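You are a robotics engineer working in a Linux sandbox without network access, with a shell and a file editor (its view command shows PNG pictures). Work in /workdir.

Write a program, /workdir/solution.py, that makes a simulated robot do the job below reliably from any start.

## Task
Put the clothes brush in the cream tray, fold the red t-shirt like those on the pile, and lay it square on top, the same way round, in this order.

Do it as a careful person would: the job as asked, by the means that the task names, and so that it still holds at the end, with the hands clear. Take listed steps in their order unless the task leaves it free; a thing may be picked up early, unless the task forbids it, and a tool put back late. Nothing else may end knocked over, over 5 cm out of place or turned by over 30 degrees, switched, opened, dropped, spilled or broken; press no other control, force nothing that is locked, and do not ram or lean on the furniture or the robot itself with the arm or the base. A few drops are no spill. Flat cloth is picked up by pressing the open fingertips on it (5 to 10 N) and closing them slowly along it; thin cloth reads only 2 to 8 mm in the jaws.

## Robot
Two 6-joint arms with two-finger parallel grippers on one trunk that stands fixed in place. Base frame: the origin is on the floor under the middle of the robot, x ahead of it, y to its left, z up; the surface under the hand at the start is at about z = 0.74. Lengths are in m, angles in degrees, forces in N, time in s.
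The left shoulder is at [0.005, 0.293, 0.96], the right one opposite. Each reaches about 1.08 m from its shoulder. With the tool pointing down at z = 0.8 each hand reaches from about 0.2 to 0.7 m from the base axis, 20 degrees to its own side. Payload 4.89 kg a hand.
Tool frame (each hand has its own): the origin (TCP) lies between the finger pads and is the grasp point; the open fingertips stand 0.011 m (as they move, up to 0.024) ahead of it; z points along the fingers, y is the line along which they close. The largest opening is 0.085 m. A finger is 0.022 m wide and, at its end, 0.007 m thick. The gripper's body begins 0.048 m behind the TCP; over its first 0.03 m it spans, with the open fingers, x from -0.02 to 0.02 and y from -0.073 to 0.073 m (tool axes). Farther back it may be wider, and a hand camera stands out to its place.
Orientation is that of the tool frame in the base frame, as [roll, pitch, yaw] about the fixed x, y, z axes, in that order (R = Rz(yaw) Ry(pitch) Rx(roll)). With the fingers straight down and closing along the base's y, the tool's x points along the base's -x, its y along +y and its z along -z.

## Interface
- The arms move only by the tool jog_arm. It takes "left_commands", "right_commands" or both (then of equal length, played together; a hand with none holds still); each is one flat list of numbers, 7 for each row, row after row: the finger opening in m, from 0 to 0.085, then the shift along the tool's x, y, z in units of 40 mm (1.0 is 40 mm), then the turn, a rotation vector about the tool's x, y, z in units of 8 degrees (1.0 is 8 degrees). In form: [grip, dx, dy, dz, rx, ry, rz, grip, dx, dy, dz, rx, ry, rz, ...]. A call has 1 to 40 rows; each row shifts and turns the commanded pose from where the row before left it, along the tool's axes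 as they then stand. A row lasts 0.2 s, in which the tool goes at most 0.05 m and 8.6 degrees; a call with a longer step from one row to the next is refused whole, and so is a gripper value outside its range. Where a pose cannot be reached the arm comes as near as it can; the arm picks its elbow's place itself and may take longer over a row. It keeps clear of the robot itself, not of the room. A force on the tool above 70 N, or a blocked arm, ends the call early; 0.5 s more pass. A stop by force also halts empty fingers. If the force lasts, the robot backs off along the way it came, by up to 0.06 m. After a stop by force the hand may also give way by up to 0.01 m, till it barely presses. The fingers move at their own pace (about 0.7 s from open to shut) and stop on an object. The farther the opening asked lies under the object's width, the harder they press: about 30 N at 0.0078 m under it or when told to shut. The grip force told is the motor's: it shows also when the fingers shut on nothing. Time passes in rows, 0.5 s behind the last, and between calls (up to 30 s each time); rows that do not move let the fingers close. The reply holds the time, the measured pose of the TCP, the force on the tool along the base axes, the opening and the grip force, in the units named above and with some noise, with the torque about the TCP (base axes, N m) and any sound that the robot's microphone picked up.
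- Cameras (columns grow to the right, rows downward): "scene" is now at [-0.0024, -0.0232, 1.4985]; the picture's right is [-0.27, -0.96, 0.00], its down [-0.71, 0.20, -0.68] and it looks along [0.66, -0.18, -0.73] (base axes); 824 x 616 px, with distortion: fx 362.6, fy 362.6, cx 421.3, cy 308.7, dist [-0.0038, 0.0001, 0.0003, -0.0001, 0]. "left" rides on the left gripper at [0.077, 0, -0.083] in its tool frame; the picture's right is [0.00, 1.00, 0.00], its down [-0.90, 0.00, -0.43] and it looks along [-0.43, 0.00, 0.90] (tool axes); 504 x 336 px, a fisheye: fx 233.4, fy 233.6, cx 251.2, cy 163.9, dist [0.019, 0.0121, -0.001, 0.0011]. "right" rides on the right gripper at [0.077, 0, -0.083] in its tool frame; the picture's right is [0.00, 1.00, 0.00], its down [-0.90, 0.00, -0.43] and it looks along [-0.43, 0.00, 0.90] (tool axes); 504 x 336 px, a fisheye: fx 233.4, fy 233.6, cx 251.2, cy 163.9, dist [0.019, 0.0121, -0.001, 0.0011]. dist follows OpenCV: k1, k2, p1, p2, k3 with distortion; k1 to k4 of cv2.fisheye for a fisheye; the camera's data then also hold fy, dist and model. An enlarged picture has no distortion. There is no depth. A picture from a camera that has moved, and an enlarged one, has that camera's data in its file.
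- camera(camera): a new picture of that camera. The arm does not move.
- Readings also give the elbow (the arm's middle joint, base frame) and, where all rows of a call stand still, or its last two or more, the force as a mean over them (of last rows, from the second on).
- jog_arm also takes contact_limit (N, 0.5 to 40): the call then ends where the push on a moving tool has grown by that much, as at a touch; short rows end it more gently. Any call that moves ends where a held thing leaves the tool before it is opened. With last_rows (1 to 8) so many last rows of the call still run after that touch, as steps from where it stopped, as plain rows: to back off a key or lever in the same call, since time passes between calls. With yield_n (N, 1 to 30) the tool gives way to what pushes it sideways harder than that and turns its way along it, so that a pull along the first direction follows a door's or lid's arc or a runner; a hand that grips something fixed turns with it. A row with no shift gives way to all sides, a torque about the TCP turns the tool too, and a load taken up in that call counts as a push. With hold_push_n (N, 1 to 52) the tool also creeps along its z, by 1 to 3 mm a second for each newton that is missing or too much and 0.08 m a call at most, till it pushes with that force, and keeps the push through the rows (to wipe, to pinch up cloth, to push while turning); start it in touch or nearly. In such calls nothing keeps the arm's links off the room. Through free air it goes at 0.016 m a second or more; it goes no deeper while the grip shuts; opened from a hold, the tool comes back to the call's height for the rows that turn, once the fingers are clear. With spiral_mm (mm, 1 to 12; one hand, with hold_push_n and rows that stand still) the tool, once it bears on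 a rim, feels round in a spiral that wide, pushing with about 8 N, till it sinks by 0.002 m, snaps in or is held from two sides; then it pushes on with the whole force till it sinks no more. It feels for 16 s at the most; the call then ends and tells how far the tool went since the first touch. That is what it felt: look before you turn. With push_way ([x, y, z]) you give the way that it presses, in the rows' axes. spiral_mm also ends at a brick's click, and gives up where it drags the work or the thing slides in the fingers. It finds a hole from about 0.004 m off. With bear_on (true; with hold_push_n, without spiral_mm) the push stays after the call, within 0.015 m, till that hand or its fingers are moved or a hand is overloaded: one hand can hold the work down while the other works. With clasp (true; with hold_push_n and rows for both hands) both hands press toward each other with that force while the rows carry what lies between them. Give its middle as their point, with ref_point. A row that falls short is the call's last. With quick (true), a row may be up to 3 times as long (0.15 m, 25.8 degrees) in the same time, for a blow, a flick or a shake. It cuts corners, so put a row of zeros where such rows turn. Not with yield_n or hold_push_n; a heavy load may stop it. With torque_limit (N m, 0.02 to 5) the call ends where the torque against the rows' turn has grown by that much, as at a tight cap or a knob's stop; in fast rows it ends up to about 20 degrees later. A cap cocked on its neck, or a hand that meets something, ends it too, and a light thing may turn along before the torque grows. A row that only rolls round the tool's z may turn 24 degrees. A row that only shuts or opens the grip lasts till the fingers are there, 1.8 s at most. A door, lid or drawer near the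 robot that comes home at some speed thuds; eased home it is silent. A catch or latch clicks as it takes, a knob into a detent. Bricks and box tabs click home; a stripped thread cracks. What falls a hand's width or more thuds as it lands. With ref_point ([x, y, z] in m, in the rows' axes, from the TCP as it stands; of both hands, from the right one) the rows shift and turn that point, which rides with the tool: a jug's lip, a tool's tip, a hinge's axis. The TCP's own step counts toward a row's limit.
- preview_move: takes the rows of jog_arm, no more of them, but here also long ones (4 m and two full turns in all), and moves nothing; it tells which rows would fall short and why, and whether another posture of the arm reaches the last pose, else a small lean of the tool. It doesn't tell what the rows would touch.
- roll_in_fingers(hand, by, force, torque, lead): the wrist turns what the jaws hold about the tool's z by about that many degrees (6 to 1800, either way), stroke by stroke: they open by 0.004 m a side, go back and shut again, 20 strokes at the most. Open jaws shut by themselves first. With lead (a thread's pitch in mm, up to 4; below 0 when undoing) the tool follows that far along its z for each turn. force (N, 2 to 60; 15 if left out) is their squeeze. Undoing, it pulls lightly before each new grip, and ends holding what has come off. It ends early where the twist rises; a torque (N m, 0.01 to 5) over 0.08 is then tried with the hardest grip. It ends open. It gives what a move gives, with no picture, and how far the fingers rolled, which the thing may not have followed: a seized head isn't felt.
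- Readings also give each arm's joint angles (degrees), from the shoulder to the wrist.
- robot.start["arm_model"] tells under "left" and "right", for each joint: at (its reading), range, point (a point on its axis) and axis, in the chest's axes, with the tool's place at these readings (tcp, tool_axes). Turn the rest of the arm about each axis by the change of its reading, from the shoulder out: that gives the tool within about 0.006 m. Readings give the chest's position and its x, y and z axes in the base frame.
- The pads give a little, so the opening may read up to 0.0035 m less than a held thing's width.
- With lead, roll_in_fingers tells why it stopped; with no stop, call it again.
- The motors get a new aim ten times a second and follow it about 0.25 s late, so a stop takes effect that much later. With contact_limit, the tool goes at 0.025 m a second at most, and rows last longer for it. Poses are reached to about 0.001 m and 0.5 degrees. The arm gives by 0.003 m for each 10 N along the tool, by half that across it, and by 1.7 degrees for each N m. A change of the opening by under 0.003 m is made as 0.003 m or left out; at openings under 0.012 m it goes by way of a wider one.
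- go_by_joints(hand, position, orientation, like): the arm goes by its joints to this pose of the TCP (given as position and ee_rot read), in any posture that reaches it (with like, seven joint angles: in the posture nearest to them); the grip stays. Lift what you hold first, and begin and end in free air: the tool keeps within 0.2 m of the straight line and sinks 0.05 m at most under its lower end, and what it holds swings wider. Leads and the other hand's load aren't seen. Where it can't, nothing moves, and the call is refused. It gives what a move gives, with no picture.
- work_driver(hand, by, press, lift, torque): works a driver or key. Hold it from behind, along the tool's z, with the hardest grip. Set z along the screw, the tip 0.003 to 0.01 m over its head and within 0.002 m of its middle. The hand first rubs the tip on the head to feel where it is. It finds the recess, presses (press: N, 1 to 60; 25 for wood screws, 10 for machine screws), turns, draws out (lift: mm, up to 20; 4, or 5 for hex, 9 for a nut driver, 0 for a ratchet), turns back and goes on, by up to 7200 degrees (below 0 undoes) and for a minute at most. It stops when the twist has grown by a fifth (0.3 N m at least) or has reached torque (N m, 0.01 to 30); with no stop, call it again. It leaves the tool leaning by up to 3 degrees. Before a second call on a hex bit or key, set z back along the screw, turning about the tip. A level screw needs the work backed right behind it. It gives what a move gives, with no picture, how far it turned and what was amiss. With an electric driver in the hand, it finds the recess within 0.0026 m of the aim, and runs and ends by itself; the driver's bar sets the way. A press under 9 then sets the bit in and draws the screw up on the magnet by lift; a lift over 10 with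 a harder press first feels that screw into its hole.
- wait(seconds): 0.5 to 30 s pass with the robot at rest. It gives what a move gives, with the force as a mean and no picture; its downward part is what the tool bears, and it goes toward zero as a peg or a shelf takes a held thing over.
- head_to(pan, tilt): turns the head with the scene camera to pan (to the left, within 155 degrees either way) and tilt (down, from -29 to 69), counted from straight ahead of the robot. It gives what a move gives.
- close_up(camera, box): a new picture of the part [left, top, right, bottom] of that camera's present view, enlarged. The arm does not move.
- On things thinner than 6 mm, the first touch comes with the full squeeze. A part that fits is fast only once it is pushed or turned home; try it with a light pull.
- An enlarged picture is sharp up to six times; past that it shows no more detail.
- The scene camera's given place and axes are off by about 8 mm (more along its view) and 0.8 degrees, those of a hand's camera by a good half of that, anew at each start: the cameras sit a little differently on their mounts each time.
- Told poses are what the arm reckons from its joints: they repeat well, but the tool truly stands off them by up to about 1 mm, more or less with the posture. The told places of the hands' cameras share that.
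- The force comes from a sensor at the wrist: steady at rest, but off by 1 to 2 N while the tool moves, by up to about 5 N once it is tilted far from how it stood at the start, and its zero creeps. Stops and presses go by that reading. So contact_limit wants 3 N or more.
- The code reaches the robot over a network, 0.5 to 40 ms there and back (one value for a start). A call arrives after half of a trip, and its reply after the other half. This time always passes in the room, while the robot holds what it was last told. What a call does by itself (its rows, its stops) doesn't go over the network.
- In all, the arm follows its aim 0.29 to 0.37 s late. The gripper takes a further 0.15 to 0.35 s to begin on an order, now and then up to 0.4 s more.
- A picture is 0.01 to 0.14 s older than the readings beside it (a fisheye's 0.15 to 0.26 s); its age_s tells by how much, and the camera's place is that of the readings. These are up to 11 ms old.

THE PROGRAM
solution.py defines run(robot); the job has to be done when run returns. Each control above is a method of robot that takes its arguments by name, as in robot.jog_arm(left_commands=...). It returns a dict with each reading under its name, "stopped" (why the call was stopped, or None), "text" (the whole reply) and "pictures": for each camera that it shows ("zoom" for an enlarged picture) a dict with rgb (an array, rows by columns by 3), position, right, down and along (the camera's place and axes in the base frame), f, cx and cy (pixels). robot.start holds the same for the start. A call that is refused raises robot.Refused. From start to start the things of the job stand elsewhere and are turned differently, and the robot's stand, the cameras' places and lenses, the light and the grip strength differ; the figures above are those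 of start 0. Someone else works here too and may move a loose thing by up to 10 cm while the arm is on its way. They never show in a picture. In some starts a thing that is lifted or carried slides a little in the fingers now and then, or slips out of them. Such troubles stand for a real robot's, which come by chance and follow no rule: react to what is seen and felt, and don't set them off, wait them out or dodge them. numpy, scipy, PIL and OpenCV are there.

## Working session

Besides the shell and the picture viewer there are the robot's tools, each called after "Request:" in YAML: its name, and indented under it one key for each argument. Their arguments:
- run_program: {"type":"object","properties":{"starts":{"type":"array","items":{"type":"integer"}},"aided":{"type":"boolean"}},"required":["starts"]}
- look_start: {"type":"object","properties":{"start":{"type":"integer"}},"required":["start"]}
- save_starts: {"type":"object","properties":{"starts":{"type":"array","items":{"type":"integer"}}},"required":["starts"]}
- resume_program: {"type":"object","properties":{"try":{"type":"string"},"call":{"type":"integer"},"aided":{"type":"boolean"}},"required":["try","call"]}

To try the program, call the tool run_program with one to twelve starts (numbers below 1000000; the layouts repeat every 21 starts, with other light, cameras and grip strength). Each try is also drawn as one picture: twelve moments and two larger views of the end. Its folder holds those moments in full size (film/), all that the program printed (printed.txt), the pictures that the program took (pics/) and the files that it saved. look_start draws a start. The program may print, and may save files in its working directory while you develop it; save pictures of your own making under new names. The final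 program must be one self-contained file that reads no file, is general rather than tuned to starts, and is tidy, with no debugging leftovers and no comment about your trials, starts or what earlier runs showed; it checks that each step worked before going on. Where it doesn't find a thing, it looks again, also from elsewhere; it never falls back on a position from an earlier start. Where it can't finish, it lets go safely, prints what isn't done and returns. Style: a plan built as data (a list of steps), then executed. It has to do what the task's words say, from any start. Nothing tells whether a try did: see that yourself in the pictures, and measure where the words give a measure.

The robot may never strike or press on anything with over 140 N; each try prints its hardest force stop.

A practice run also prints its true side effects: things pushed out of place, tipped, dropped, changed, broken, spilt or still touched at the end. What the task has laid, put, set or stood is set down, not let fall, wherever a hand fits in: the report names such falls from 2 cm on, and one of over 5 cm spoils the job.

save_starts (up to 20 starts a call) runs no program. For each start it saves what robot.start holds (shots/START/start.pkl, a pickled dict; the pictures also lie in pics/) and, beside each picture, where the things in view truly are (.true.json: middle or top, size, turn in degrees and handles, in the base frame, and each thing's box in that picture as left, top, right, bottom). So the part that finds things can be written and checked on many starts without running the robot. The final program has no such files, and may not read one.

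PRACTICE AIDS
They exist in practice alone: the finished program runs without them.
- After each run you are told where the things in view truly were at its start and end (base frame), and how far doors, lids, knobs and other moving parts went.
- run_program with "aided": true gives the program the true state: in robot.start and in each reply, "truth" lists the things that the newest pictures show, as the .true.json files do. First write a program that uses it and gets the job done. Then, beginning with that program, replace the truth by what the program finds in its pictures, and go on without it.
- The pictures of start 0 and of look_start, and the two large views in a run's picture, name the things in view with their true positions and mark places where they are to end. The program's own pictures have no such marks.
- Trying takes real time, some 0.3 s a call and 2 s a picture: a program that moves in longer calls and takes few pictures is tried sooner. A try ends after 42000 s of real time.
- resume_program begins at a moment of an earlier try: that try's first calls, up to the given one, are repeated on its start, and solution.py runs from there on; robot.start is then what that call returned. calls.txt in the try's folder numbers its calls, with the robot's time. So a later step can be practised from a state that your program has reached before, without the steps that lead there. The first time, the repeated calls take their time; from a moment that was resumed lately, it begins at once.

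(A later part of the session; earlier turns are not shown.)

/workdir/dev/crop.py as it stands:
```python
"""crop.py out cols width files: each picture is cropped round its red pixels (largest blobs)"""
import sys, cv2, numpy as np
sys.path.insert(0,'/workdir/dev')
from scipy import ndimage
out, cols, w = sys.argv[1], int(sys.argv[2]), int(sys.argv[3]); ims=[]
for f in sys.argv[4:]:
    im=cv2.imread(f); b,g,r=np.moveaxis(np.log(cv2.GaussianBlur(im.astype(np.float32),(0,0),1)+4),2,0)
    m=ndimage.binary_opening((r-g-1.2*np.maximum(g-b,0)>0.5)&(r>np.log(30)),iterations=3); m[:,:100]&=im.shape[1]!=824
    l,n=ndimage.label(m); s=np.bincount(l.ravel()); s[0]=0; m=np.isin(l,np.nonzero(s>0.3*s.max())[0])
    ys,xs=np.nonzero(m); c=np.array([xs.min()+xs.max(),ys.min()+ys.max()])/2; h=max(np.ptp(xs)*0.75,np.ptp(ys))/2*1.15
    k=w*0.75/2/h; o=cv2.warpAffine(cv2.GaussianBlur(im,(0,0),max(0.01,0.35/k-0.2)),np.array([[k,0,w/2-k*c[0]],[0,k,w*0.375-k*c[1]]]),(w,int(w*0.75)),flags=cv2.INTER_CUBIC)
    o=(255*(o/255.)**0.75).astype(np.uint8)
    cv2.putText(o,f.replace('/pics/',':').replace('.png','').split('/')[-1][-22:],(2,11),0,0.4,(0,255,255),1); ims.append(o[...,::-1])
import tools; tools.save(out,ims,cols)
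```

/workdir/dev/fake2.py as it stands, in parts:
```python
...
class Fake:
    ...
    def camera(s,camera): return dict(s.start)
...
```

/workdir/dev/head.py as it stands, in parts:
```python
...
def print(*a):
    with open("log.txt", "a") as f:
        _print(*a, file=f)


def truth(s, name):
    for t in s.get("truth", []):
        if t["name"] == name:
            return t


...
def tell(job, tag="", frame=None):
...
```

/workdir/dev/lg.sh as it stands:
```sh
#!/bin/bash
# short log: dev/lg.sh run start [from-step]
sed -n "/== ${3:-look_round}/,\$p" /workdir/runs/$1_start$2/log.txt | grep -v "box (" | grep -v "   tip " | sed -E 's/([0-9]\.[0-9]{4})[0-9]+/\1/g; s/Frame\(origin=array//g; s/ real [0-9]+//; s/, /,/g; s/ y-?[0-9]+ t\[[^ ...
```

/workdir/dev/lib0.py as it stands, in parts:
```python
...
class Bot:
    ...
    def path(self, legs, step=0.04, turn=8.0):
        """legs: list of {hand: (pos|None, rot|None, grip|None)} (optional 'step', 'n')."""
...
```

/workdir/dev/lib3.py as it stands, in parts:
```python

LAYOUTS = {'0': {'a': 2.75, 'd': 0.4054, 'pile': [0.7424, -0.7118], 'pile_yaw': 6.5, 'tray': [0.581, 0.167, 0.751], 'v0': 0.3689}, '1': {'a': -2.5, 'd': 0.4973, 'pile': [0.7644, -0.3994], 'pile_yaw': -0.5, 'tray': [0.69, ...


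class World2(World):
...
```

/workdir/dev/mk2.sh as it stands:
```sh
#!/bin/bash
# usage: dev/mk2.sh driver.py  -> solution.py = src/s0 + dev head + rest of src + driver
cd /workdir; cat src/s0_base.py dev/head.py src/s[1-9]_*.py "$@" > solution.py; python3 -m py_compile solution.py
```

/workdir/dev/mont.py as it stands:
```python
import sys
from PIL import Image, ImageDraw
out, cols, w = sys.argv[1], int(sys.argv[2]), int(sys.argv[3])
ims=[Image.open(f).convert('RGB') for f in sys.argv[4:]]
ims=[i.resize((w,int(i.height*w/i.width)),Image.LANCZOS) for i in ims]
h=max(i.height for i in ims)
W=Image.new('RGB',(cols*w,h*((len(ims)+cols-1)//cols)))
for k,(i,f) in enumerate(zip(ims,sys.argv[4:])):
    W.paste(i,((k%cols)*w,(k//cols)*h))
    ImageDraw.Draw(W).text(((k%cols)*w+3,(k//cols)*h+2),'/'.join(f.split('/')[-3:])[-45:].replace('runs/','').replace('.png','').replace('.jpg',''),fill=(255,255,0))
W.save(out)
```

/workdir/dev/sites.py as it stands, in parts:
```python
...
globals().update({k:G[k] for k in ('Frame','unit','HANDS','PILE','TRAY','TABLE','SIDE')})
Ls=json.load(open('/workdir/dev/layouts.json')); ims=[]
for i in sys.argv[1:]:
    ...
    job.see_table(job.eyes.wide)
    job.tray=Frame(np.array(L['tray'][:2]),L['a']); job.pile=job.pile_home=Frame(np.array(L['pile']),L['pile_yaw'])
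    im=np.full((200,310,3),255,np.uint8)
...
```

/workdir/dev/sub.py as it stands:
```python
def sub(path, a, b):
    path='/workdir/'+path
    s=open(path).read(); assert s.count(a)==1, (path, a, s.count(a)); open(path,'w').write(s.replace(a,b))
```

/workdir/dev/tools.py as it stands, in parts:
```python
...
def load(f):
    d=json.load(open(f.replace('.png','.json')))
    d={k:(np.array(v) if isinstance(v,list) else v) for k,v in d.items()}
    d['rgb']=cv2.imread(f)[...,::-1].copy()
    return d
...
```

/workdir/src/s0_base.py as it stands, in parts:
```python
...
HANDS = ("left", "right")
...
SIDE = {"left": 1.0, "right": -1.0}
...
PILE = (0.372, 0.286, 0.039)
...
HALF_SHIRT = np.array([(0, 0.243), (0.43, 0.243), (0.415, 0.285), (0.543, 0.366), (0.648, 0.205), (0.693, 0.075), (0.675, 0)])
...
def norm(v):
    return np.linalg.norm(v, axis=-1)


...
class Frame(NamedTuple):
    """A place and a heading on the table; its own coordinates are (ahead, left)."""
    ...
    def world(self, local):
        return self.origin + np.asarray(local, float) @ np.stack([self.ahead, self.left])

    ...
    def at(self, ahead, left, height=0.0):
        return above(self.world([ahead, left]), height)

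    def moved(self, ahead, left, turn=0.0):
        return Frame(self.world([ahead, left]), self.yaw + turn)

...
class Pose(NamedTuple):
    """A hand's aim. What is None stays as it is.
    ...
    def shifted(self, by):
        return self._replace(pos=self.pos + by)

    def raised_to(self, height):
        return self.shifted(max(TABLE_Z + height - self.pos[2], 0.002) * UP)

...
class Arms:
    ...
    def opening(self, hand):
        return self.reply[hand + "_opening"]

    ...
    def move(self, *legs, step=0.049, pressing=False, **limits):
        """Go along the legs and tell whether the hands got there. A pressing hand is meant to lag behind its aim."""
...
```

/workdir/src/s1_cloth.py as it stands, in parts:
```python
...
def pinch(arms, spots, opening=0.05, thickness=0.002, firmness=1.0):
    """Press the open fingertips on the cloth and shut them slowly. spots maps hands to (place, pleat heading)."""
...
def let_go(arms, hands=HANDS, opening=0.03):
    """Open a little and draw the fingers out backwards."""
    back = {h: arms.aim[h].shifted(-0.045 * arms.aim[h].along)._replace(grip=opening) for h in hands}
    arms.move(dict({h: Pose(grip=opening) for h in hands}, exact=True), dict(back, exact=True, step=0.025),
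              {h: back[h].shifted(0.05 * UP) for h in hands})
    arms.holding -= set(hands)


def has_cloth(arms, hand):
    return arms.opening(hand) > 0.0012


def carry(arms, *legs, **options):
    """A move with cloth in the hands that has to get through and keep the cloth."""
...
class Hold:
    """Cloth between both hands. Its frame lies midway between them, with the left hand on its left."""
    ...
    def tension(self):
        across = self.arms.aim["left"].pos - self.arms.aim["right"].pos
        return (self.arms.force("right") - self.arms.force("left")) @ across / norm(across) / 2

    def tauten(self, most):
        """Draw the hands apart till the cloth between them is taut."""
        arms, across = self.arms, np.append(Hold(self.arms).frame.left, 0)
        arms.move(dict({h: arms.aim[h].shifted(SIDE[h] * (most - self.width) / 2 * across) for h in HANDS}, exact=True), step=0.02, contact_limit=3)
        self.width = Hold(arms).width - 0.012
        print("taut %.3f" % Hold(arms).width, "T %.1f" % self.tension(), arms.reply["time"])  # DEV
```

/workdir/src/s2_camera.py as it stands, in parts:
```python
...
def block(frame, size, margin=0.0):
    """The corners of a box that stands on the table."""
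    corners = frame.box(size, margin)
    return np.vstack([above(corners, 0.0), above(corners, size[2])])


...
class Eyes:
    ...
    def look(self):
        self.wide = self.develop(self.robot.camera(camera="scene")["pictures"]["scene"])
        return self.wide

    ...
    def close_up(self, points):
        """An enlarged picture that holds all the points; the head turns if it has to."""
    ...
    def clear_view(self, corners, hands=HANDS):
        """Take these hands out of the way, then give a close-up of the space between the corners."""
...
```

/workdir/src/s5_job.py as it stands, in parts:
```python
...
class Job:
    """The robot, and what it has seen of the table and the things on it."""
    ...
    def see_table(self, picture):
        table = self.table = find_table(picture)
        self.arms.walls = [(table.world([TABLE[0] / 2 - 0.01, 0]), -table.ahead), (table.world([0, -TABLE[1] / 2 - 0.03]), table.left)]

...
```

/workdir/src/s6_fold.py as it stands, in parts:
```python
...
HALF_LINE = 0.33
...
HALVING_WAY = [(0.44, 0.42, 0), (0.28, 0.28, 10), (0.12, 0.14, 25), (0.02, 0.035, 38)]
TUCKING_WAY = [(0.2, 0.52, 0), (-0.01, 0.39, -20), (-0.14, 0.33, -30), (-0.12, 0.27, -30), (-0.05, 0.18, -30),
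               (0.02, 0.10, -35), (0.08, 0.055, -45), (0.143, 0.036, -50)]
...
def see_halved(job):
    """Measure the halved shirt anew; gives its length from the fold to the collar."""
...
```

View /tmp/m.png

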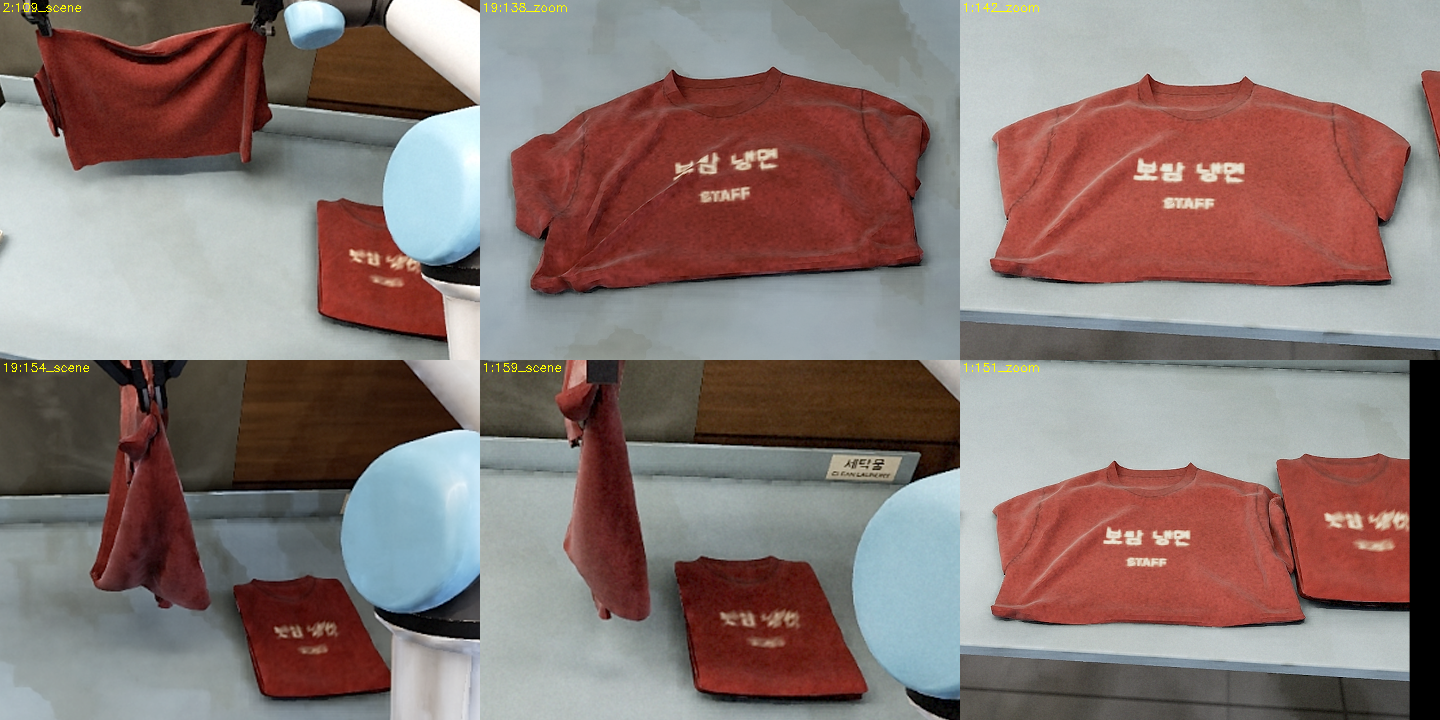

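```bash
cd /workdir && sed -n 100,112p runs/021_start2/calls.txt | cut -c1-100; grep -h "^mount" runs/021_start{1,19,8}/log.txt; python3 -c "
import json;L=json.load(open('dev/layouts.json'));print(L['2'])"
cat > dev/restore.py <<'E'


MOUNTS = {2: [0.0017, 0.009, 0.0057, -0.0009, 0.0012, -0.0117]}


def restore(robot):
    job = Job(robot)
    T = robot.camera(camera="scene")
    tray = truth(T, "cream tray")
    k = min(LAYOUTS, key=lambda k: norm(np.array(LAYOUTS[k]["tray"][:2]) - tray["centre"][:2]))
    L = LAYOUTS[k]
    job.layout = int(k)
    job.eyes.mount = np.array(MOUNTS[int(k)])
    job.see_table(job.eyes.look())
    job.tray = Frame(np.array(tray["centre"][:2]), tray["yaw"] + 90)
    job.pile = job.pile_home = Frame(np.array(L["pile"]), L["pile_yaw"])
    for t in T["truth"]:
        if t["name"] == "folded red t-shirt" and t["centre"][2] > 0.76:
            job.pile = Frame(np.array(t["centre"][:2]), t["yaw"] + 90)
    job.arms.holding = {h for h in HANDS if job.arms.aim[h].grip == 0 and has_cloth(job.arms, h)}
    print("restored", k, job.table, job.pile, job.arms.holding)
    return job


def top_view(job):
    pile = job.pile
    job.arms.move({"right": job.arms.aim["right"].raised_to(0.25)}, {"right": Pose(pile.at(0.05, 0, 0.36), pile.yaw, -20 * pile.ahead, 0.085)})
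    job.arms.robot.close_up(camera="right", box=[140, 20, 364, 244])
    job.eyes.clear_view(block(pile, PILE, 0.05))
    tell(job, "end", pile)
E
python3 - <<'E'
import json
L=json.load(open('/workdir/dev/layouts.json'))
open('/workdir/dev/lay.py','w').write("\n\nLAYOUTS = "+repr({k:{f:v[f] for f in ('tray','pile','pile_yaw')} for k,v in L.items()})+"\n")
E
cat > dev/e17.py <<'E'


def tighten(hold, force):
    arms, across = hold.arms, np.append(Hold(hold.arms).frame.left, 0)
    slack = hold.tension()
    for _ in range(10):
        arms.move(dict({h: arms.aim[h].shifted(SIDE[h] * 0.003 * across) for h in HANDS}, exact=True), pressing=True)
        print("   w %.3f T %.1f" % (Hold(arms).width, hold.tension()), [arms.opening(h) for h in HANDS])
        if hold.tension() - slack > force:
            break
    hold.width = Hold(arms).width


def run(robot):
    job = restore(robot)
    arms, eyes = job.arms, job.eyes
    flat = Frame(np.array([0.483, 0.088]), -2.93)
    site = Frame(np.array([0.44, 0.105]), 6.6)
    pinch(arms, {h: (flat.world([HALF_LINE, SIDE[h] * (w - 0.022)]), flat.yaw + 90) for h, w in zip(HANDS, (0.242, 0.222))}, firmness=3)
    hold = Hold(arms)
    w0 = hold.width
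    carry(arms, hold.at(hold.frame, 0, 0.15), hold.at(site, *HALVING_WAY[0]), step=0.04)
    tighten(hold, 3.5)
    for stop in [(0.44, 0.42, 0), (0.36, 0.35, 5), (0.28, 0.28, 10), (0.2, 0.21, 17), (0.12, 0.14, 25), (0.02, 0.035, 38)]:
        carry(arms, hold.at(site, *stop), step=0.035)
        eyes.close_up(block(site.moved(0.25, 0), (0.4, 0.5, stop[1])))
        tell(job, "half %s T %.1f" % (stop, hold.tension()), site)
    hold.width -= 0.012
    carry(arms, hold.at(site, *stop))
    let_go(arms)
    job.shirt = site
    length = see_halved(job)
    tell(job, "halved", job.shirt)
    stations = {"left": 0.03, "right": min(length - 0.055, HALF_SHIRT[:, 0].max() - length - 0.02)}
    pinch(arms, {h: (job.shirt.world([stations[h], PILE[1] / 2]), job.shirt.yaw) for h in HANDS}, thickness=0.004, firmness=3)
    hold = Hold(arms)
    carry(arms, hold.at(hold.frame, 0, 0.12))
    tighten(hold, 3.5)
    carry(arms, *(hold.at(hold.frame, *stop) for stop in [(-0.09, 0.3), (-0.2, 0.5), (-0.22, 0.59)]), step=0.04)
    tell(job, "side hold w %.3f T %.1f" % (hold.width, hold.tension()), job.shirt)
    eyes.close_up(block(Hold(arms).frame, (0.2, 0.4, 0.55)))
    site = job.pile.moved(np.mean(list(stations.values())) - length / 2, 0, 90)
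    legs = [hold.at(site, ahead, PILE[2] + height, lean) for ahead, height, lean in TUCKING_WAY]
    for k, leg in enumerate(legs):
        carry(arms, leg, step=0.03)
        if k < 6:
            eyes.close_up(block(job.pile, (0.4, 0.35, 0.3)))
            tell(job, "tuck T %.1f" % hold.tension(), job.pile)
    hold.width -= 0.01
    carry(arms, hold.at(site, 0.143, PILE[2] + 0.036, -50))
    let_go(arms, opening=0.025)
    top_view(job)
E
sh dev/mk2.sh dev/lay.py dev/restore.py dev/e17.py
```

```text
100 160.9 s jog_arm
101 161.8 s jog_arm
102 164.6 s jog_arm
103 169.1 s jog_arm
104 169.1 s camera
105 174.6 s jog_arm
106 174.7 s camera
107 179.7 s jog_arm
108 179.7 s camera
109 181.9 s jog_arm
110 184.9 s jog_arm
111 185.0 s close_up
112 187.8 s jog_arm
mount [-0.0004, 0.0045, 0.001, -0.0032, -0.0022, 0.0005] 4 0.4
mount [0.008, 0.0021, -0.0016, 0.0005, 0.0068, -0.0192] 4 2.2
mount [0.0016, -0.0116, 0.0125, -0.0028, -0.0011, 0.0041] 4 1.3
{'a': -6.25, 'd': 0.3410610560188384, 'pile': [0.6582891291600463, -0.3537124630948175], 'pile_yaw': -5.5, 'tray': [0.577, 0.545, 0.751], 'v0': 0.8345768911207477}
```

```bash
cd /workdir && ls dev/e17.py dev/restore.py dev/lay.py && grep -n " 13[23]\.[0-9] s" runs/021_start2/calls.txt; python3 - <<'E'
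import sys; sys.path.insert(0,'dev')
from sub import sub
sub('dev/restore.py','-0.0117]}','-0.0117], 1: [-0.0004, 0.0045, 0.001, -0.0032, -0.0022, 0.0005],\n          19: [0.008, 0.0021, -0.0016, 0.0005, 0.0068, -0.0192], 8: [0.0016, -0.0116, 0.0125, -0.0028, -0.0011, 0.0041]}')
E
sh dev/mk2.sh dev/lay.py dev/restore.py dev/e17.py; tail -5 solution.py
```

```text
dev/e17.py
dev/lay.py
dev/restore.py
81:81 133.0 s jog_arm
82:82 133.0 s close_up
83:83 133.1 s camera
            tell(job, "tuck T %.1f" % hold.tension(), job.pile)
    hold.width -= 0.01
    carry(arms, hold.at(site, 0.143, PILE[2] + 0.036, -50))
    let_go(arms, opening=0.025)
    top_view(job)
```

Request:
resume_program:
  try: "021_start2"
  call: 81
  aided: true

```text
start 2: the program ran to its end; ended at 206 s after 78 calls; force stops 0; side effects: none; picture: runs/022_start2/film.png
truly, at the start (base frame, m): clothes brush middle [0.623, -0.282, 0.794], turned -85.0 degrees; staff tray top [0.577, 0.545, 0.744], turned -97.0 degrees; red t-shirt middle [0.687, 0.154, 0.781], its own corners (two of the hem, then the upper outer ends) [[0.569, 0.235, 0.742], [0.692, 0.172, 0.741], [0.582, 0.105, 0.743], [0.643, 0.25, 0.741]], the middle of its top edge [0.818, 0.104, 0.749], 13% lying open; folded red t-shirt middle [0.656, -0.353, 0.769], turned -96.0 degrees; folded red t-shirt middle [0.673, -0.362, 0.749], turned -99.0 degrees; cream tray middle [0.577, 0.545, 0.751], turned -97.0 degrees
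truly, at the end (base frame, m): clothes brush middle [0.582, 0.549, 0.759], turned -97.0 degrees; staff tray top [0.577, 0.545, 0.744], turned -97.0 degrees; red t-shirt middle [0.642, -0.35, 0.791], its own corners (two of the hem, then the upper outer ends) [[0.814, -0.299, 0.781], [0.758, -0.36, 0.781], [0.682, -0.29, 0.78], [0.696, -0.405, 0.796]], the middle of its top edge [0.823, -0.379, 0.781], 28% lying open; folded red t-shirt middle [0.656, -0.353, 0.769], turned -96.0 degrees; folded red t-shirt middle [0.673, -0.362, 0.749], turned -99.0 degrees
```

```bash
cd /workdir && sed -i 's|sed -n "/== ${3:-look_round}/,\\$p"|sed -n "/${3:-.}/,\\$p"|' dev/lg.sh && dev/lg.sh 022 2 | sed -E 's/\| l .*//' | cut -c1-200; ls runs/022_start2/pics | grep zoom.png | tr '\n' ' '; python3 dev/crop.py /tmp/m.png 4 380 $(ls runs/022_start2/pics/*zoom.png)
```

```text
restored 2 ([0.742,0.005]),yaw=-6.75) ([ 0.656,-0.353]),yaw=-6.0) set()
pinch {'left': (-93,0,'z 0.0000',6.3,0.0036,15.3),'right': (87,0,'z 0.0000',5.1,0.0039,12.0)} 140.7
   w 0.424 T 1.0 [0.0036,0.0039]
   w 0.430 T 1.2 [0.0036,0.0039]
   w 0.436 T 1.2 [0.0036,0.0039]
   w 0.442 T 1.1 [0.0036,0.0039]
   w 0.448 T 1.6 [0.0036,0.0039]
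   w 0.454 T 2.1 [0.0036,0.0039]
   w 0.460 T 3.3 [0.0036,0.0039]
   w 0.466 T 4.1 [0.0036,0.0039]
half (0.44,0.42,0) T 4.1 t 151.5 
     truth [[0.424,0.194,0.087],[0.417,-0.224,0.089],[0.505,-0.246,0.184],[0.413,0.244,0.171],[0.463,-0.005,0.078]] 0.09 1.156 [[0.484,0.269],[0.401,0.257],[0.443,-0.275],[0.531,-0.24]]
half (0.36,0.35,5) T 3.7 t 153.1 
     truth [[0.32,0.198,0.02],[0.305,-0.221,0.019],[0.4,-0.243,0.104],[0.32,0.249,0.102],[0.349,-0.001,0.005]] 0.1 1.083 [[0.392,0.272],[0.299,0.244],[0.337,-0.272],[0.426,-0.236]]
half (0.28,0.28,10) T 3.7 t 154.6 
     truth [[0.349,0.186,0.002],[0.329,-0.22,0.002],[0.326,-0.256,0.036],[0.256,0.245,0.03],[0.362,-0.003,0.007]] 0.16 1.014 [[0.336,0.269],[0.24,0.253],[0.265,-0.267],[0.352,-0.259]]
half (0.2,0.21,17) T 3.5 t 156.2 
     truth [[0.348,0.187,0.002],[0.331,-0.22,0.002],[0.303,-0.264,0.001],[0.242,0.243,0.001],[0.363,-0.003,0.006]] 0.26 0.944 [[0.325,0.265],[0.176,0.254],[0.197,-0.255],[0.324,-0.267]]
half (0.12,0.14,25) T 3.2 t 157.7 
     truth [[0.347,0.188,0.002],[0.331,-0.22,0.002],[0.28,-0.293,0.005],[0.235,0.247,0.001],[0.364,-0.004,0.006]] 0.38 0.875 [[0.314,0.266],[0.122,0.256],[0.122,-0.257],[0.281,-0.319]]
half (0.02,0.035,38) T 2.3 t 159.5 
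     truth [[0.3,0.219,0.002],[0.323,-0.218,0.005],[0.242,-0.319,0.009],[0.172,0.259,0.001],[0.337,0.013,0.002]] 0.51 0.776 [[0.245,0.285],[0.01,0.255],[0.021,-0.258],[0.228,-0.341]]
halved t 165.9 
     truth [[0.712,0.362,0.742],[0.781,-0.077,0.744],[0.703,-0.184,0.749],[0.58,0.382,0.741],[0.774,0.161,0.742]] 0.53 0.774 
   squared ([0.434,0.11 ]),yaw=9.4624) edge [ 0.    -0.001  0.    -0.001  0.    -0.001 -0.001  0.001  0.003  0.007] sides [[0.241,0.241,0.241],[0.243,0.241,0.24]]
print 651 [[0.0984,0.1560,0.1761],[-0.0650,0.0054,0.0730]]
top [0.325 0.322 0.33  0.336 0.342 0.352 0.349 0.34  0.337 0.336 0.338 0.353
 0.341 0.329 0.32  0.314 0.313]
halved t 165.9 
     truth [[0.315,0.199,0.002],[0.311,-0.246,0.004],[0.217,-0.338,0.009],[0.188,0.24,0.001],[0.343,-0.01,0.002]] 0.53 0.774 [[0.265,0.266],[0.011,0.238],[0.0,-0.25],[0.201,-0.359]]
pinch {'left': (9,10,'z 0.0018',7.1,0.0048,39.9),'right': (9,20,'z 0.0011',5.0,0.0067,18.6)} 174.0
   w 0.269 T 0.5 [0.0048,0.0064]
   w 0.275 T 1.9 [0.0048,0.0064]
   w 0.281 T 3.6 [0.0048,0.0064]
side hold w 0.281 T 3.8 t 181.4 
     truth [[0.334,-0.06,0.521],[0.301,-0.029,0.18],[0.222,-0.087,0.092],[0.221,-0.044,0.394],[0.356,-0.078,0.445]] 0.08 1.333 [[0.3,-0.018],[0.019,-0.035],[0.04,-0.14],[0.368,-0.101]]
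tuck T 3.3 t 184.0 
     truth [[0.159,0.204,0.483],[0.118,0.201,0.141],[0.037,0.129,0.064],[0.044,0.221,0.357],[0.179,0.182,0.409]] 0.1 1.298 [[0.159,0.213],[-0.16,0.222],[-0.132,0.088],[0.19,0.16]]
tuck T 2.2 t 186.6 
     truth [[0.154,-0.023,0.352],[0.115,0.073,0.043],[0.02,0.133,0.04],[0.041,0.004,0.226],[0.172,-0.032,0.279]] 0.12 1.167 [[0.115,0.078],[-0.113,0.065],[-0.166,-0.034],[0.189,-0.048]]
tuck T 2.4 t 188.3 
     truth [[0.154,-0.157,0.292],[0.108,-0.01,0.054],[0.022,0.067,0.04],[0.037,-0.131,0.165],[0.17,-0.16,0.22]] 0.18 1.106 [[0.108,-0.009],[-0.119,0.007],[-0.167,-0.177],[0.189,-0.179]]
tuck T 2.2 t 189.7 
     truth [[0.156,-0.137,0.234],[0.107,-0.009,0.054],[0.022,0.067,0.04],[0.041,-0.116,0.105],[0.171,-0.16,0.163]] 0.17 1.047 [[0.107,-0.009],[-0.12,0.003],[-0.167,-0.176],[0.175,-0.186]]
tuck T 1.5 t 191.3 
     truth [[0.157,-0.07,0.143],[0.106,-0.009,0.055],[0.022,0.067,0.04],[0.045,-0.092,0.053],[0.175,-0.121,0.083]] 0.19 0.956 [[0.163,-0.055],[-0.12,0.003],[-0.162,-0.178],[0.181,-0.179]]
tuck T 1.6 t 192.9 
     truth [[0.153,-0.013,0.066],[0.099,0.002,0.041],[0.022,0.067,0.04],[0.045,-0.091,0.054],[0.165,-0.099,0.044]] 0.21 0.877 [[0.162,0.013],[-0.171,0.011],[-0.17,-0.171],[0.181,-0.177]]
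end t 205.7 
     truth [[0.151,0.07,0.041],[0.102,0.004,0.041],[0.019,0.065,0.04],[0.045,-0.048,0.056],[0.169,-0.008,0.041]] 0.28 0.832 [[0.155,0.14],[-0.16,0.14],[-0.168,-0.12],[0.146,-0.14]]
120_zoom.png 123_zoom.png 126_zoom.png 129_zoom.png 132_zoom.png 135_zoom.png 140_zoom.png 154_zoom.png 156_zoom.png 159_zoom.png 162_zoom.png 165_zoom.png 168_zoom.png 171_zoom.png 180_zoom.png 182_zoom.png 
```

View /tmp/m.png

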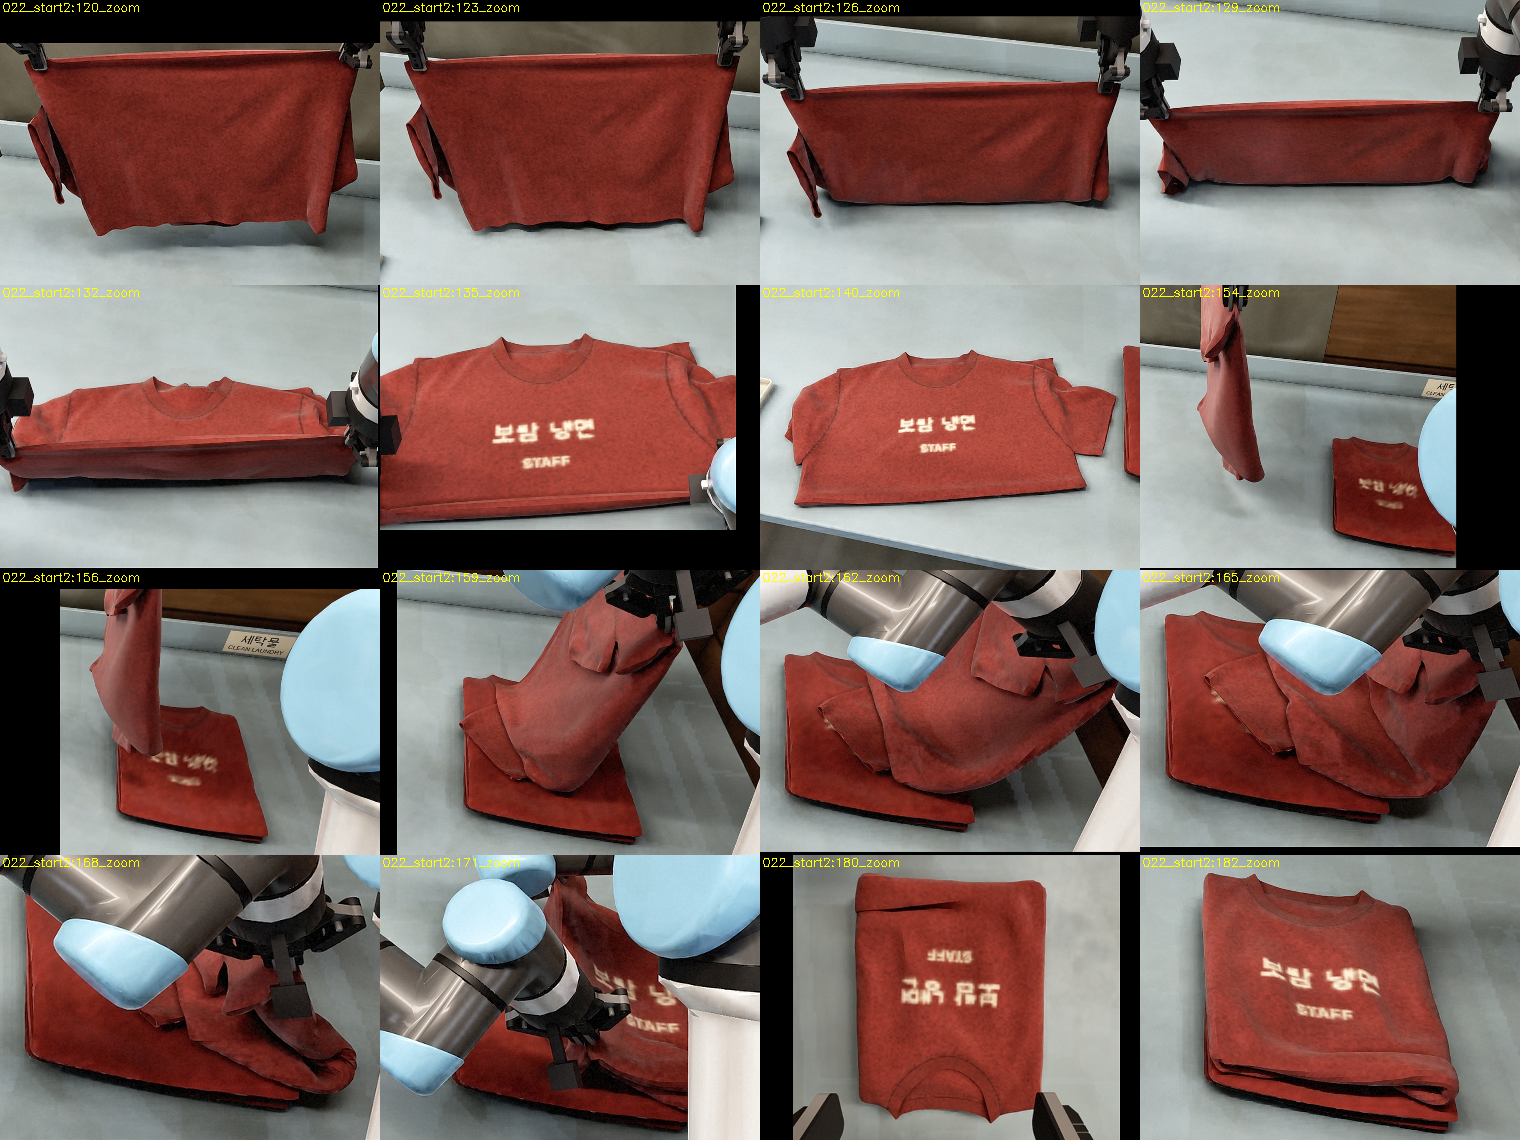

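```bash
cd /workdir
cat > dev/e18.py <<'E'


def run(robot):
    job = restore(robot)
    arms, eyes = job.arms, job.eyes
    flat = Frame(np.array([0.483, 0.088]), -2.93)
    site = Frame(np.array([0.44, 0.105]), 6.6)
    pinch(arms, {h: (flat.world([0.31, SIDE[h] * (w - 0.022)]), flat.yaw + 90) for h, w in zip(HANDS, (0.242, 0.222))}, firmness=3)
    hold = Hold(arms)
    hold.width += 0.02
    carry(arms, hold.at(hold.frame, 0, 0.1))
    hold.tauten(0.52)
    carry(arms, *(hold.at(site, *stop) for stop in [(0.46, 0.44, 0), (0.28, 0.28, 10), (0.12, 0.14, 25), (0.02, 0.035, 38)]), step=0.035)
    tell(job, "half T %.1f" % hold.tension(), site)
    hold.width -= 0.012
    carry(arms, hold.at(site, 0.02, 0.035, 38))
    let_go(arms)
    job.shirt = site
    length = see_halved(job)
    tell(job, "halved", job.shirt)
    stations = {"left": 0.025, "right": 0.275}
    pinch(arms, {h: (job.shirt.world([stations[h], PILE[1] / 2]), job.shirt.yaw) for h in HANDS}, thickness=0.004, firmness=3)
    hold = Hold(arms)
    carry(arms, hold.at(hold.frame, 0, 0.1))
    hold.tauten(0.3)
    carry(arms, *(hold.at(hold.frame, *stop) for stop in [(-0.09, 0.3), (-0.2, 0.5), (-0.22, 0.57)]), step=0.04)
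    site = job.pile.moved(np.mean(list(stations.values())) - length / 2, 0, 90)

    def way(stops, step=0.03):
        carry(arms, *(hold.at(site, ahead, PILE[2] + height, lean) for ahead, height, lean in stops), step=step)

    def shot(tag):
        robot.close_up(camera="left", box=[0, 0, 360, 336])
        tell(job, tag + " T %.1f" % hold.tension(), job.pile)

    T = TUCKING_WAY
    eyes.close_up(block(Hold(arms).frame, (0.2, 0.4, 0.55)))
    way(T[:3] + [(-0.16, 0.26, -30), (-0.16, 0.15, -30), (-0.05, 0.16, -30)] + T[5:])
    shot("deep")
    way([(0.05, 0.17, -30), (-0.05, 0.26, -30), (-0.14, 0.3, -30)] + T[3:])
    shot("relift")
    way([(0.05, 0.17, -30), (-0.05, 0.28, -30), (-0.03, 0.45, -20), (0.05, 0.53, 0), T[0]], 0.045)
    eyes.close_up(block(Hold(arms).frame, (0.2, 0.4, 0.55)))
    way(T[1:])
    shot("again")
    hold.width -= 0.01
    way(T[-1:])
    let_go(arms, opening=0.025)
    top_view(job)
E
sh dev/mk2.sh dev/lay.py dev/restore.py dev/e18.py
```

```text
(no output)
```

Request:
resume_program:
  try: "021_start2"
  call: 81
  aided: true

```text
start 2: the program ran to its end; ended at 213 s after 42 calls; force stops 0; side effects: none; picture: runs/023_start2/film.png
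truly, at the start (base frame, m): clothes brush middle [0.623, -0.282, 0.794], turned -85.0 degrees; staff tray top [0.577, 0.545, 0.744], turned -97.0 degrees; red t-shirt middle [0.687, 0.154, 0.781], its own corners (two of the hem, then the upper outer ends) [[0.569, 0.235, 0.742], [0.692, 0.172, 0.741], [0.582, 0.105, 0.743], [0.643, 0.25, 0.741]], the middle of its top edge [0.818, 0.104, 0.749], 13% lying open; folded red t-shirt middle [0.656, -0.353, 0.769], turned -96.0 degrees; folded red t-shirt middle [0.673, -0.362, 0.749], turned -99.0 degrees; cream tray middle [0.577, 0.545, 0.751], turned -97.0 degrees
truly, at the end (base frame, m): clothes brush middle [0.582, 0.549, 0.759], turned -97.0 degrees; staff tray top [0.577, 0.545, 0.744], turned -97.0 degrees; red t-shirt middle [0.63, -0.344, 0.791], its own corners (two of the hem, then the upper outer ends) [[0.768, -0.293, 0.785], [0.719, -0.337, 0.785], [0.706, -0.267, 0.78], [0.699, -0.41, 0.789]], the middle of its top edge [0.828, -0.38, 0.781], 28% lying open; folded red t-shirt middle [0.656, -0.353, 0.769], turned -96.0 degrees; folded red t-shirt middle [0.673, -0.362, 0.749], turned -99.0 degrees
```

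```bash
cd /workdir && dev/lg.sh 023 2 | sed -E 's/\| l .*//' | cut -c1-200; python3 dev/crop.py /tmp/m.png 4 380 $(ls runs/023_start2/pics/*zoom.png)
```

```text
restored 2 ([0.742,0.005]),yaw=-6.75) ([ 0.656,-0.353]),yaw=-6.0) set()
pinch {'left': (-93,0,'z 0.0000',6.0,0.0036,39.9),'right': (87,0,'z 0.0000',5.4,0.0039,12.5)} 140.6
taut 0.465 T 2.7 143.1
half T 1.1 t 149.8 
     truth [[0.25,0.225,0.001],[0.281,-0.222,0.002],[0.284,-0.239,0.024],[0.162,0.26,0.001],[0.362,0.027,0.002]] 0.5 0.773 [[0.261,0.269],[0.006,0.246],[0.022,-0.25],[0.271,-0.281]]
halved t 156.3 
     truth [[0.663,0.358,0.741],[0.745,-0.083,0.742],[0.749,-0.1,0.764],[0.569,0.381,0.741],[0.797,0.173,0.742]] 0.52 0.773 
   squared ([0.436,0.099]),yaw=10.4140) edge [ 0.002  0.001  0.    -0.003 -0.004 -0.004 -0.002  0.     0.003  0.009] sides [[0.241,0.241,0.243],[0.245,0.241,0.241]]
print 647 [[0.1223,0.1787,0.1995],[-0.0589,0.0093,0.0802]]
top [0.308 0.325 0.338 0.351 0.36  0.377 0.368 0.363 0.363 0.363 0.368 0.382
 0.361 0.348 0.339 0.329 0.321]
halved t 156.3 
     truth [[0.27,0.203,0.001],[0.271,-0.246,0.002],[0.272,-0.263,0.024],[0.182,0.242,0.001],[0.368,-0.004,0.002]] 0.52 0.773 [[0.262,0.265],[0.02,0.232],[0.004,-0.253],[0.256,-0.305]]
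pinch {'left': (20,20,'z 0.0020',5.2,0.0053,24.9),'right': (10,20,'z 0.0020',5.7,0.0064,20.2)} 165.1
taut 0.263 T 1.3 169.0
deep T -0.2 t 184.6 
     truth [[0.104,0.071,0.049],[0.059,0.02,0.045],[0.033,0.08,0.04],[0.044,-0.057,0.049],[0.173,-0.013,0.041]] 0.28 0.831 [[0.154,0.132],[-0.186,0.124],[-0.2,-0.112],[0.149,-0.129]]
relift T 0.3 t 191.8 
     truth [[0.106,0.07,0.046],[0.06,0.02,0.045],[0.033,0.08,0.04],[0.047,-0.053,0.05],[0.174,-0.013,0.041]] 0.28 0.829 [[0.156,0.133],[-0.188,0.128],[-0.195,-0.119],[0.16,-0.123]]
again T -0.4 t 203.8 
     truth [[0.105,0.072,0.046],[0.061,0.022,0.045],[0.041,0.091,0.04],[0.049,-0.052,0.049],[0.174,-0.009,0.041]] 0.29 0.831 [[0.156,0.136],[-0.187,0.129],[-0.205,-0.108],[0.165,-0.119]]
end t 212.7 
     truth [[0.105,0.071,0.045],[0.061,0.022,0.045],[0.041,0.091,0.04],[0.049,-0.052,0.049],[0.174,-0.009,0.041]] 0.28 0.829 [[0.15,0.137],[-0.17,0.139],[-0.205,-0.108],[0.165,-0.119]]
```

View /tmp/m.png

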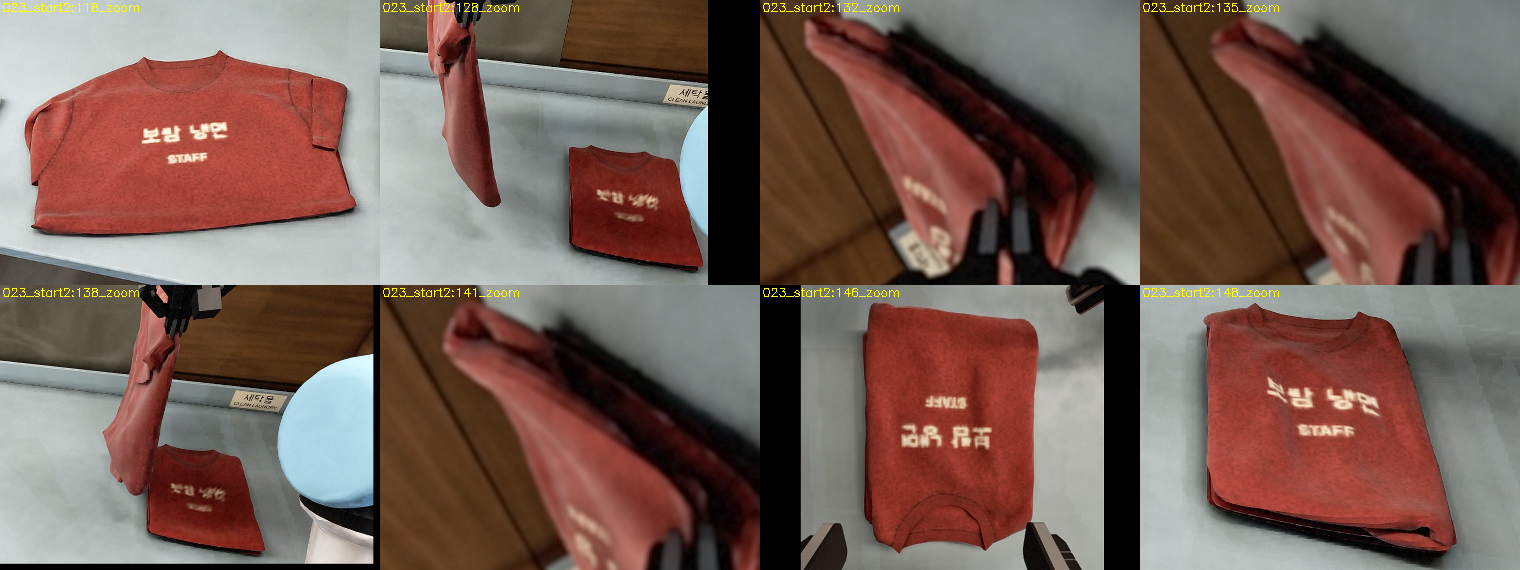

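```bash
cd /workdir; sed -n '/stow_brush/,$p' runs/021_start13/log.txt | sed -E 's/([0-9]\.[0-9]{3})[0-9]+/\1/g; s/Frame\(origin=array//g; s/array//g' | cut -c1-170 | grep -v "box (0.37"; echo; sed -n '/stow_brush/,/open_out/p' runs/021_start0/log.txt | sed -E 's/([0-9]\.[0-9]{3})[0-9]+/\1/g; s/Frame\(origin=array//g; s/array//g; s/box \(0.134, 0.046\) contrast/B/; s/box \(0.202, 0.11\) contrast/T/' | cut -c1-150; python3 dev/mont.py /tmp/m.png 4 380 $(ls data/021/13/pics/0{2[5-9],3[0-9]}*.png | head -4) data/021/0/pics/{080_left,084_zoom,086_zoom,089_zoom}.png
```

```text
== stow_brush 18.1
   box (0.134, 0.046) contrast 0.83 ([ 0.739, -0.39 ]), yaw=-5.5)
   box (0.202, 0.11) contrast 0.83 ([0.653, 0.355]), yaw=0.0)
   box (0.134, 0.046) contrast 0.71 ([ 0.777, -0.391]), yaw=-4.5)
STOPPED 31.0 stopped in row 12 (right hand): the held thing left the tool; the commanded pose is now the measured one ['stopped in row 12 (right hand): the held thing lef
brush right 0.019 Pose(pos=([ 0.717, -0.038,  0.959]), yaw=-2.336, tilt=([39.664, -1.702]), grip=(0.02)) stopped in row 12 (right hand): the held thing left the tool
   box (0.134, 0.046) contrast 0.00 ([0.639, 0.369]), yaw=-6.5)
   box (0.134, 0.046) contrast 0.00 ([0.671, 0.389]), yaw=0.5)
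   box (0.134, 0.046) contrast 0.31 ([ 0.664, -0.153]), yaw=5.5)
   box (0.134, 0.046) contrast 0.33 ([ 0.702, -0.161]), yaw=9.0)
   box (0.134, 0.046) contrast 0.13 ([ 0.688, -0.15 ]), yaw=-8.0)
   box (0.134, 0.046) contrast 0.15 ([ 0.726, -0.161]), yaw=-3.5)
   box (0.134, 0.046) contrast 0.31 ([ 0.665, -0.154]), yaw=8.5)
   box (0.134, 0.046) contrast 0.32 ([ 0.703, -0.161]), yaw=8.5)
   box (0.134, 0.046) contrast 0.31 ([ 0.665, -0.154]), yaw=8.5)
   box (0.134, 0.046) contrast 0.32 ([ 0.702, -0.161]), yaw=8.5)
SETBACK the brush is nowhere to be seen
failed t 40.6 real 90 | l [0.493, 0.344, 1.141] y-10 t[-0.0, 0.0] F[-0.1, 0.0, 0.2] o0.0 g23.2 | r [0.42, -0.419, 1.141] y-0 t[0.0, -0.0] F[0.7, 0.3, 0.2] o0.056 g0.0
     truth [[0.575, 0.047, 0.742], [0.706, 0.001, 0.741], [0.603, -0.073, 0.742], [0.647, 0.072, 0.741], [0.84, -0.049, 0.75]] 0.13 0.879 

== stow_brush 23.4
   B 0.82 ([ 0.688, -0.644]), yaw=16.5)
   T 0.80 ([0.584, 0.167]), yaw=3.0)
   B 0.81 ([ 0.695, -0.647]), yaw=17.5)
STOPPED 41.8 stopped in row 11 (right hand): the held thing left the tool; the commanded pose is now the measured one ['stopped in row 11 (right hand)
brush right 0.020 Pose(pos=([ 0.657, -0.378,  0.96 ]), yaw=12.700, tilt=([-0.076, -0.12 ]), grip=(0.02)) stopped in row 11 (right hand): the held thin
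   B 0.13 ([0.563, 0.127]), yaw=9.0)
   B 0.14 ([0.598, 0.134]), yaw=7.5)
   B 0.77 ([ 0.62 , -0.427]), yaw=17.0)
   B 0.80 ([ 0.655, -0.447]), yaw=17.0)
   T 0.81 ([0.584, 0.166]), yaw=3.0)
   B 0.80 ([ 0.661, -0.449]), yaw=19.5)
STOPPED 64.4 stopped in row 21 (right hand): the held thing left the tool; the commanded pose is now the measured one ['stopped in row 21 (right hand)
brush right 0.02 Pose(pos=([0.586, 0.167, 0.817]), yaw=2.899, tilt=([-0.205,  0.09 ]), grip=(0.02)) stopped in row 21 (right hand): the held thing lef
   B 0.70 ([0.556, 0.077]), yaw=5.0)
   B 0.75 ([0.587, 0.08 ]), yaw=5.0)
   T 0.69 ([0.585, 0.17 ]), yaw=4.0)
   B 0.77 ([0.585, 0.088]), yaw=6.0)
   astray 0.011
   T 0.25 ([0.779, 0.326]), yaw=1.0)
   astray 0.012
   T 0.25 ([0.779, 0.325]), yaw=1.5)
   astray 0.012
   T 0.25 ([0.78 , 0.326]), yaw=1.0)
brush left 0.044 Pose(pos=([0.586, 0.171, 0.768]), yaw=4.200, tilt=([0.048, 0.705]), grip=(0.02)) stopped in row 7 (left hand): the force on the tool 
   B 0.66 ([0.556, 0.163]), yaw=5.0)
   B 0.67 ([0.588, 0.17 ]), yaw=5.0)
   T 0.63 ([0.586, 0.238]), yaw=5.0)
   B 0.68 ([0.583, 0.176]), yaw=4.5)
   astray 0.008
   T 0.19 ([0.784, 0.326]), yaw=-3.5)
   astray 0.009
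   T 0.19 ([0.784, 0.326]), yaw=-3.5)
   astray 0.009
   T 0.19 ([0.785, 0.328]), yaw=-3.5)
brush left 0.044 Pose(pos=([0.587, 0.239, 0.772]), yaw=4.900, tilt=([0.074, 0.307]), grip=(0.02)) stopped in row 7 (left hand): the force on the tool 
   B 0.69 ([0.559, 0.227]), yaw=4.5)
   B 0.70 ([0.59 , 0.238]), yaw=4.5)
   T 0.63 ([0.587, 0.31 ]), yaw=5.5)
   B 0.70 ([0.585, 0.244]), yaw=5.0)
   astray 0.001
   T 0.14 ([0.786, 0.327]), yaw=1.0)
   astray 0.002
   T 0.14 ([0.785, 0.327]), yaw=1.0)
   astray 0.002
   T 0.14 ([0.785, 0.327]), yaw=1.0)
brush left 0.044 Pose(pos=([0.589, 0.311, 0.772]), yaw=5.600, tilt=([0.17 , 0.318]), grip=(0.02)) stopped in row 7 (left hand): the force on the tool 
   B 0.71 ([0.561, 0.294]), yaw=6.5)
   B 0.73 ([0.592, 0.308]), yaw=6.5)
   T 0.54 ([0.592, 0.332]), yaw=4.5)
== open_out 176.9
```

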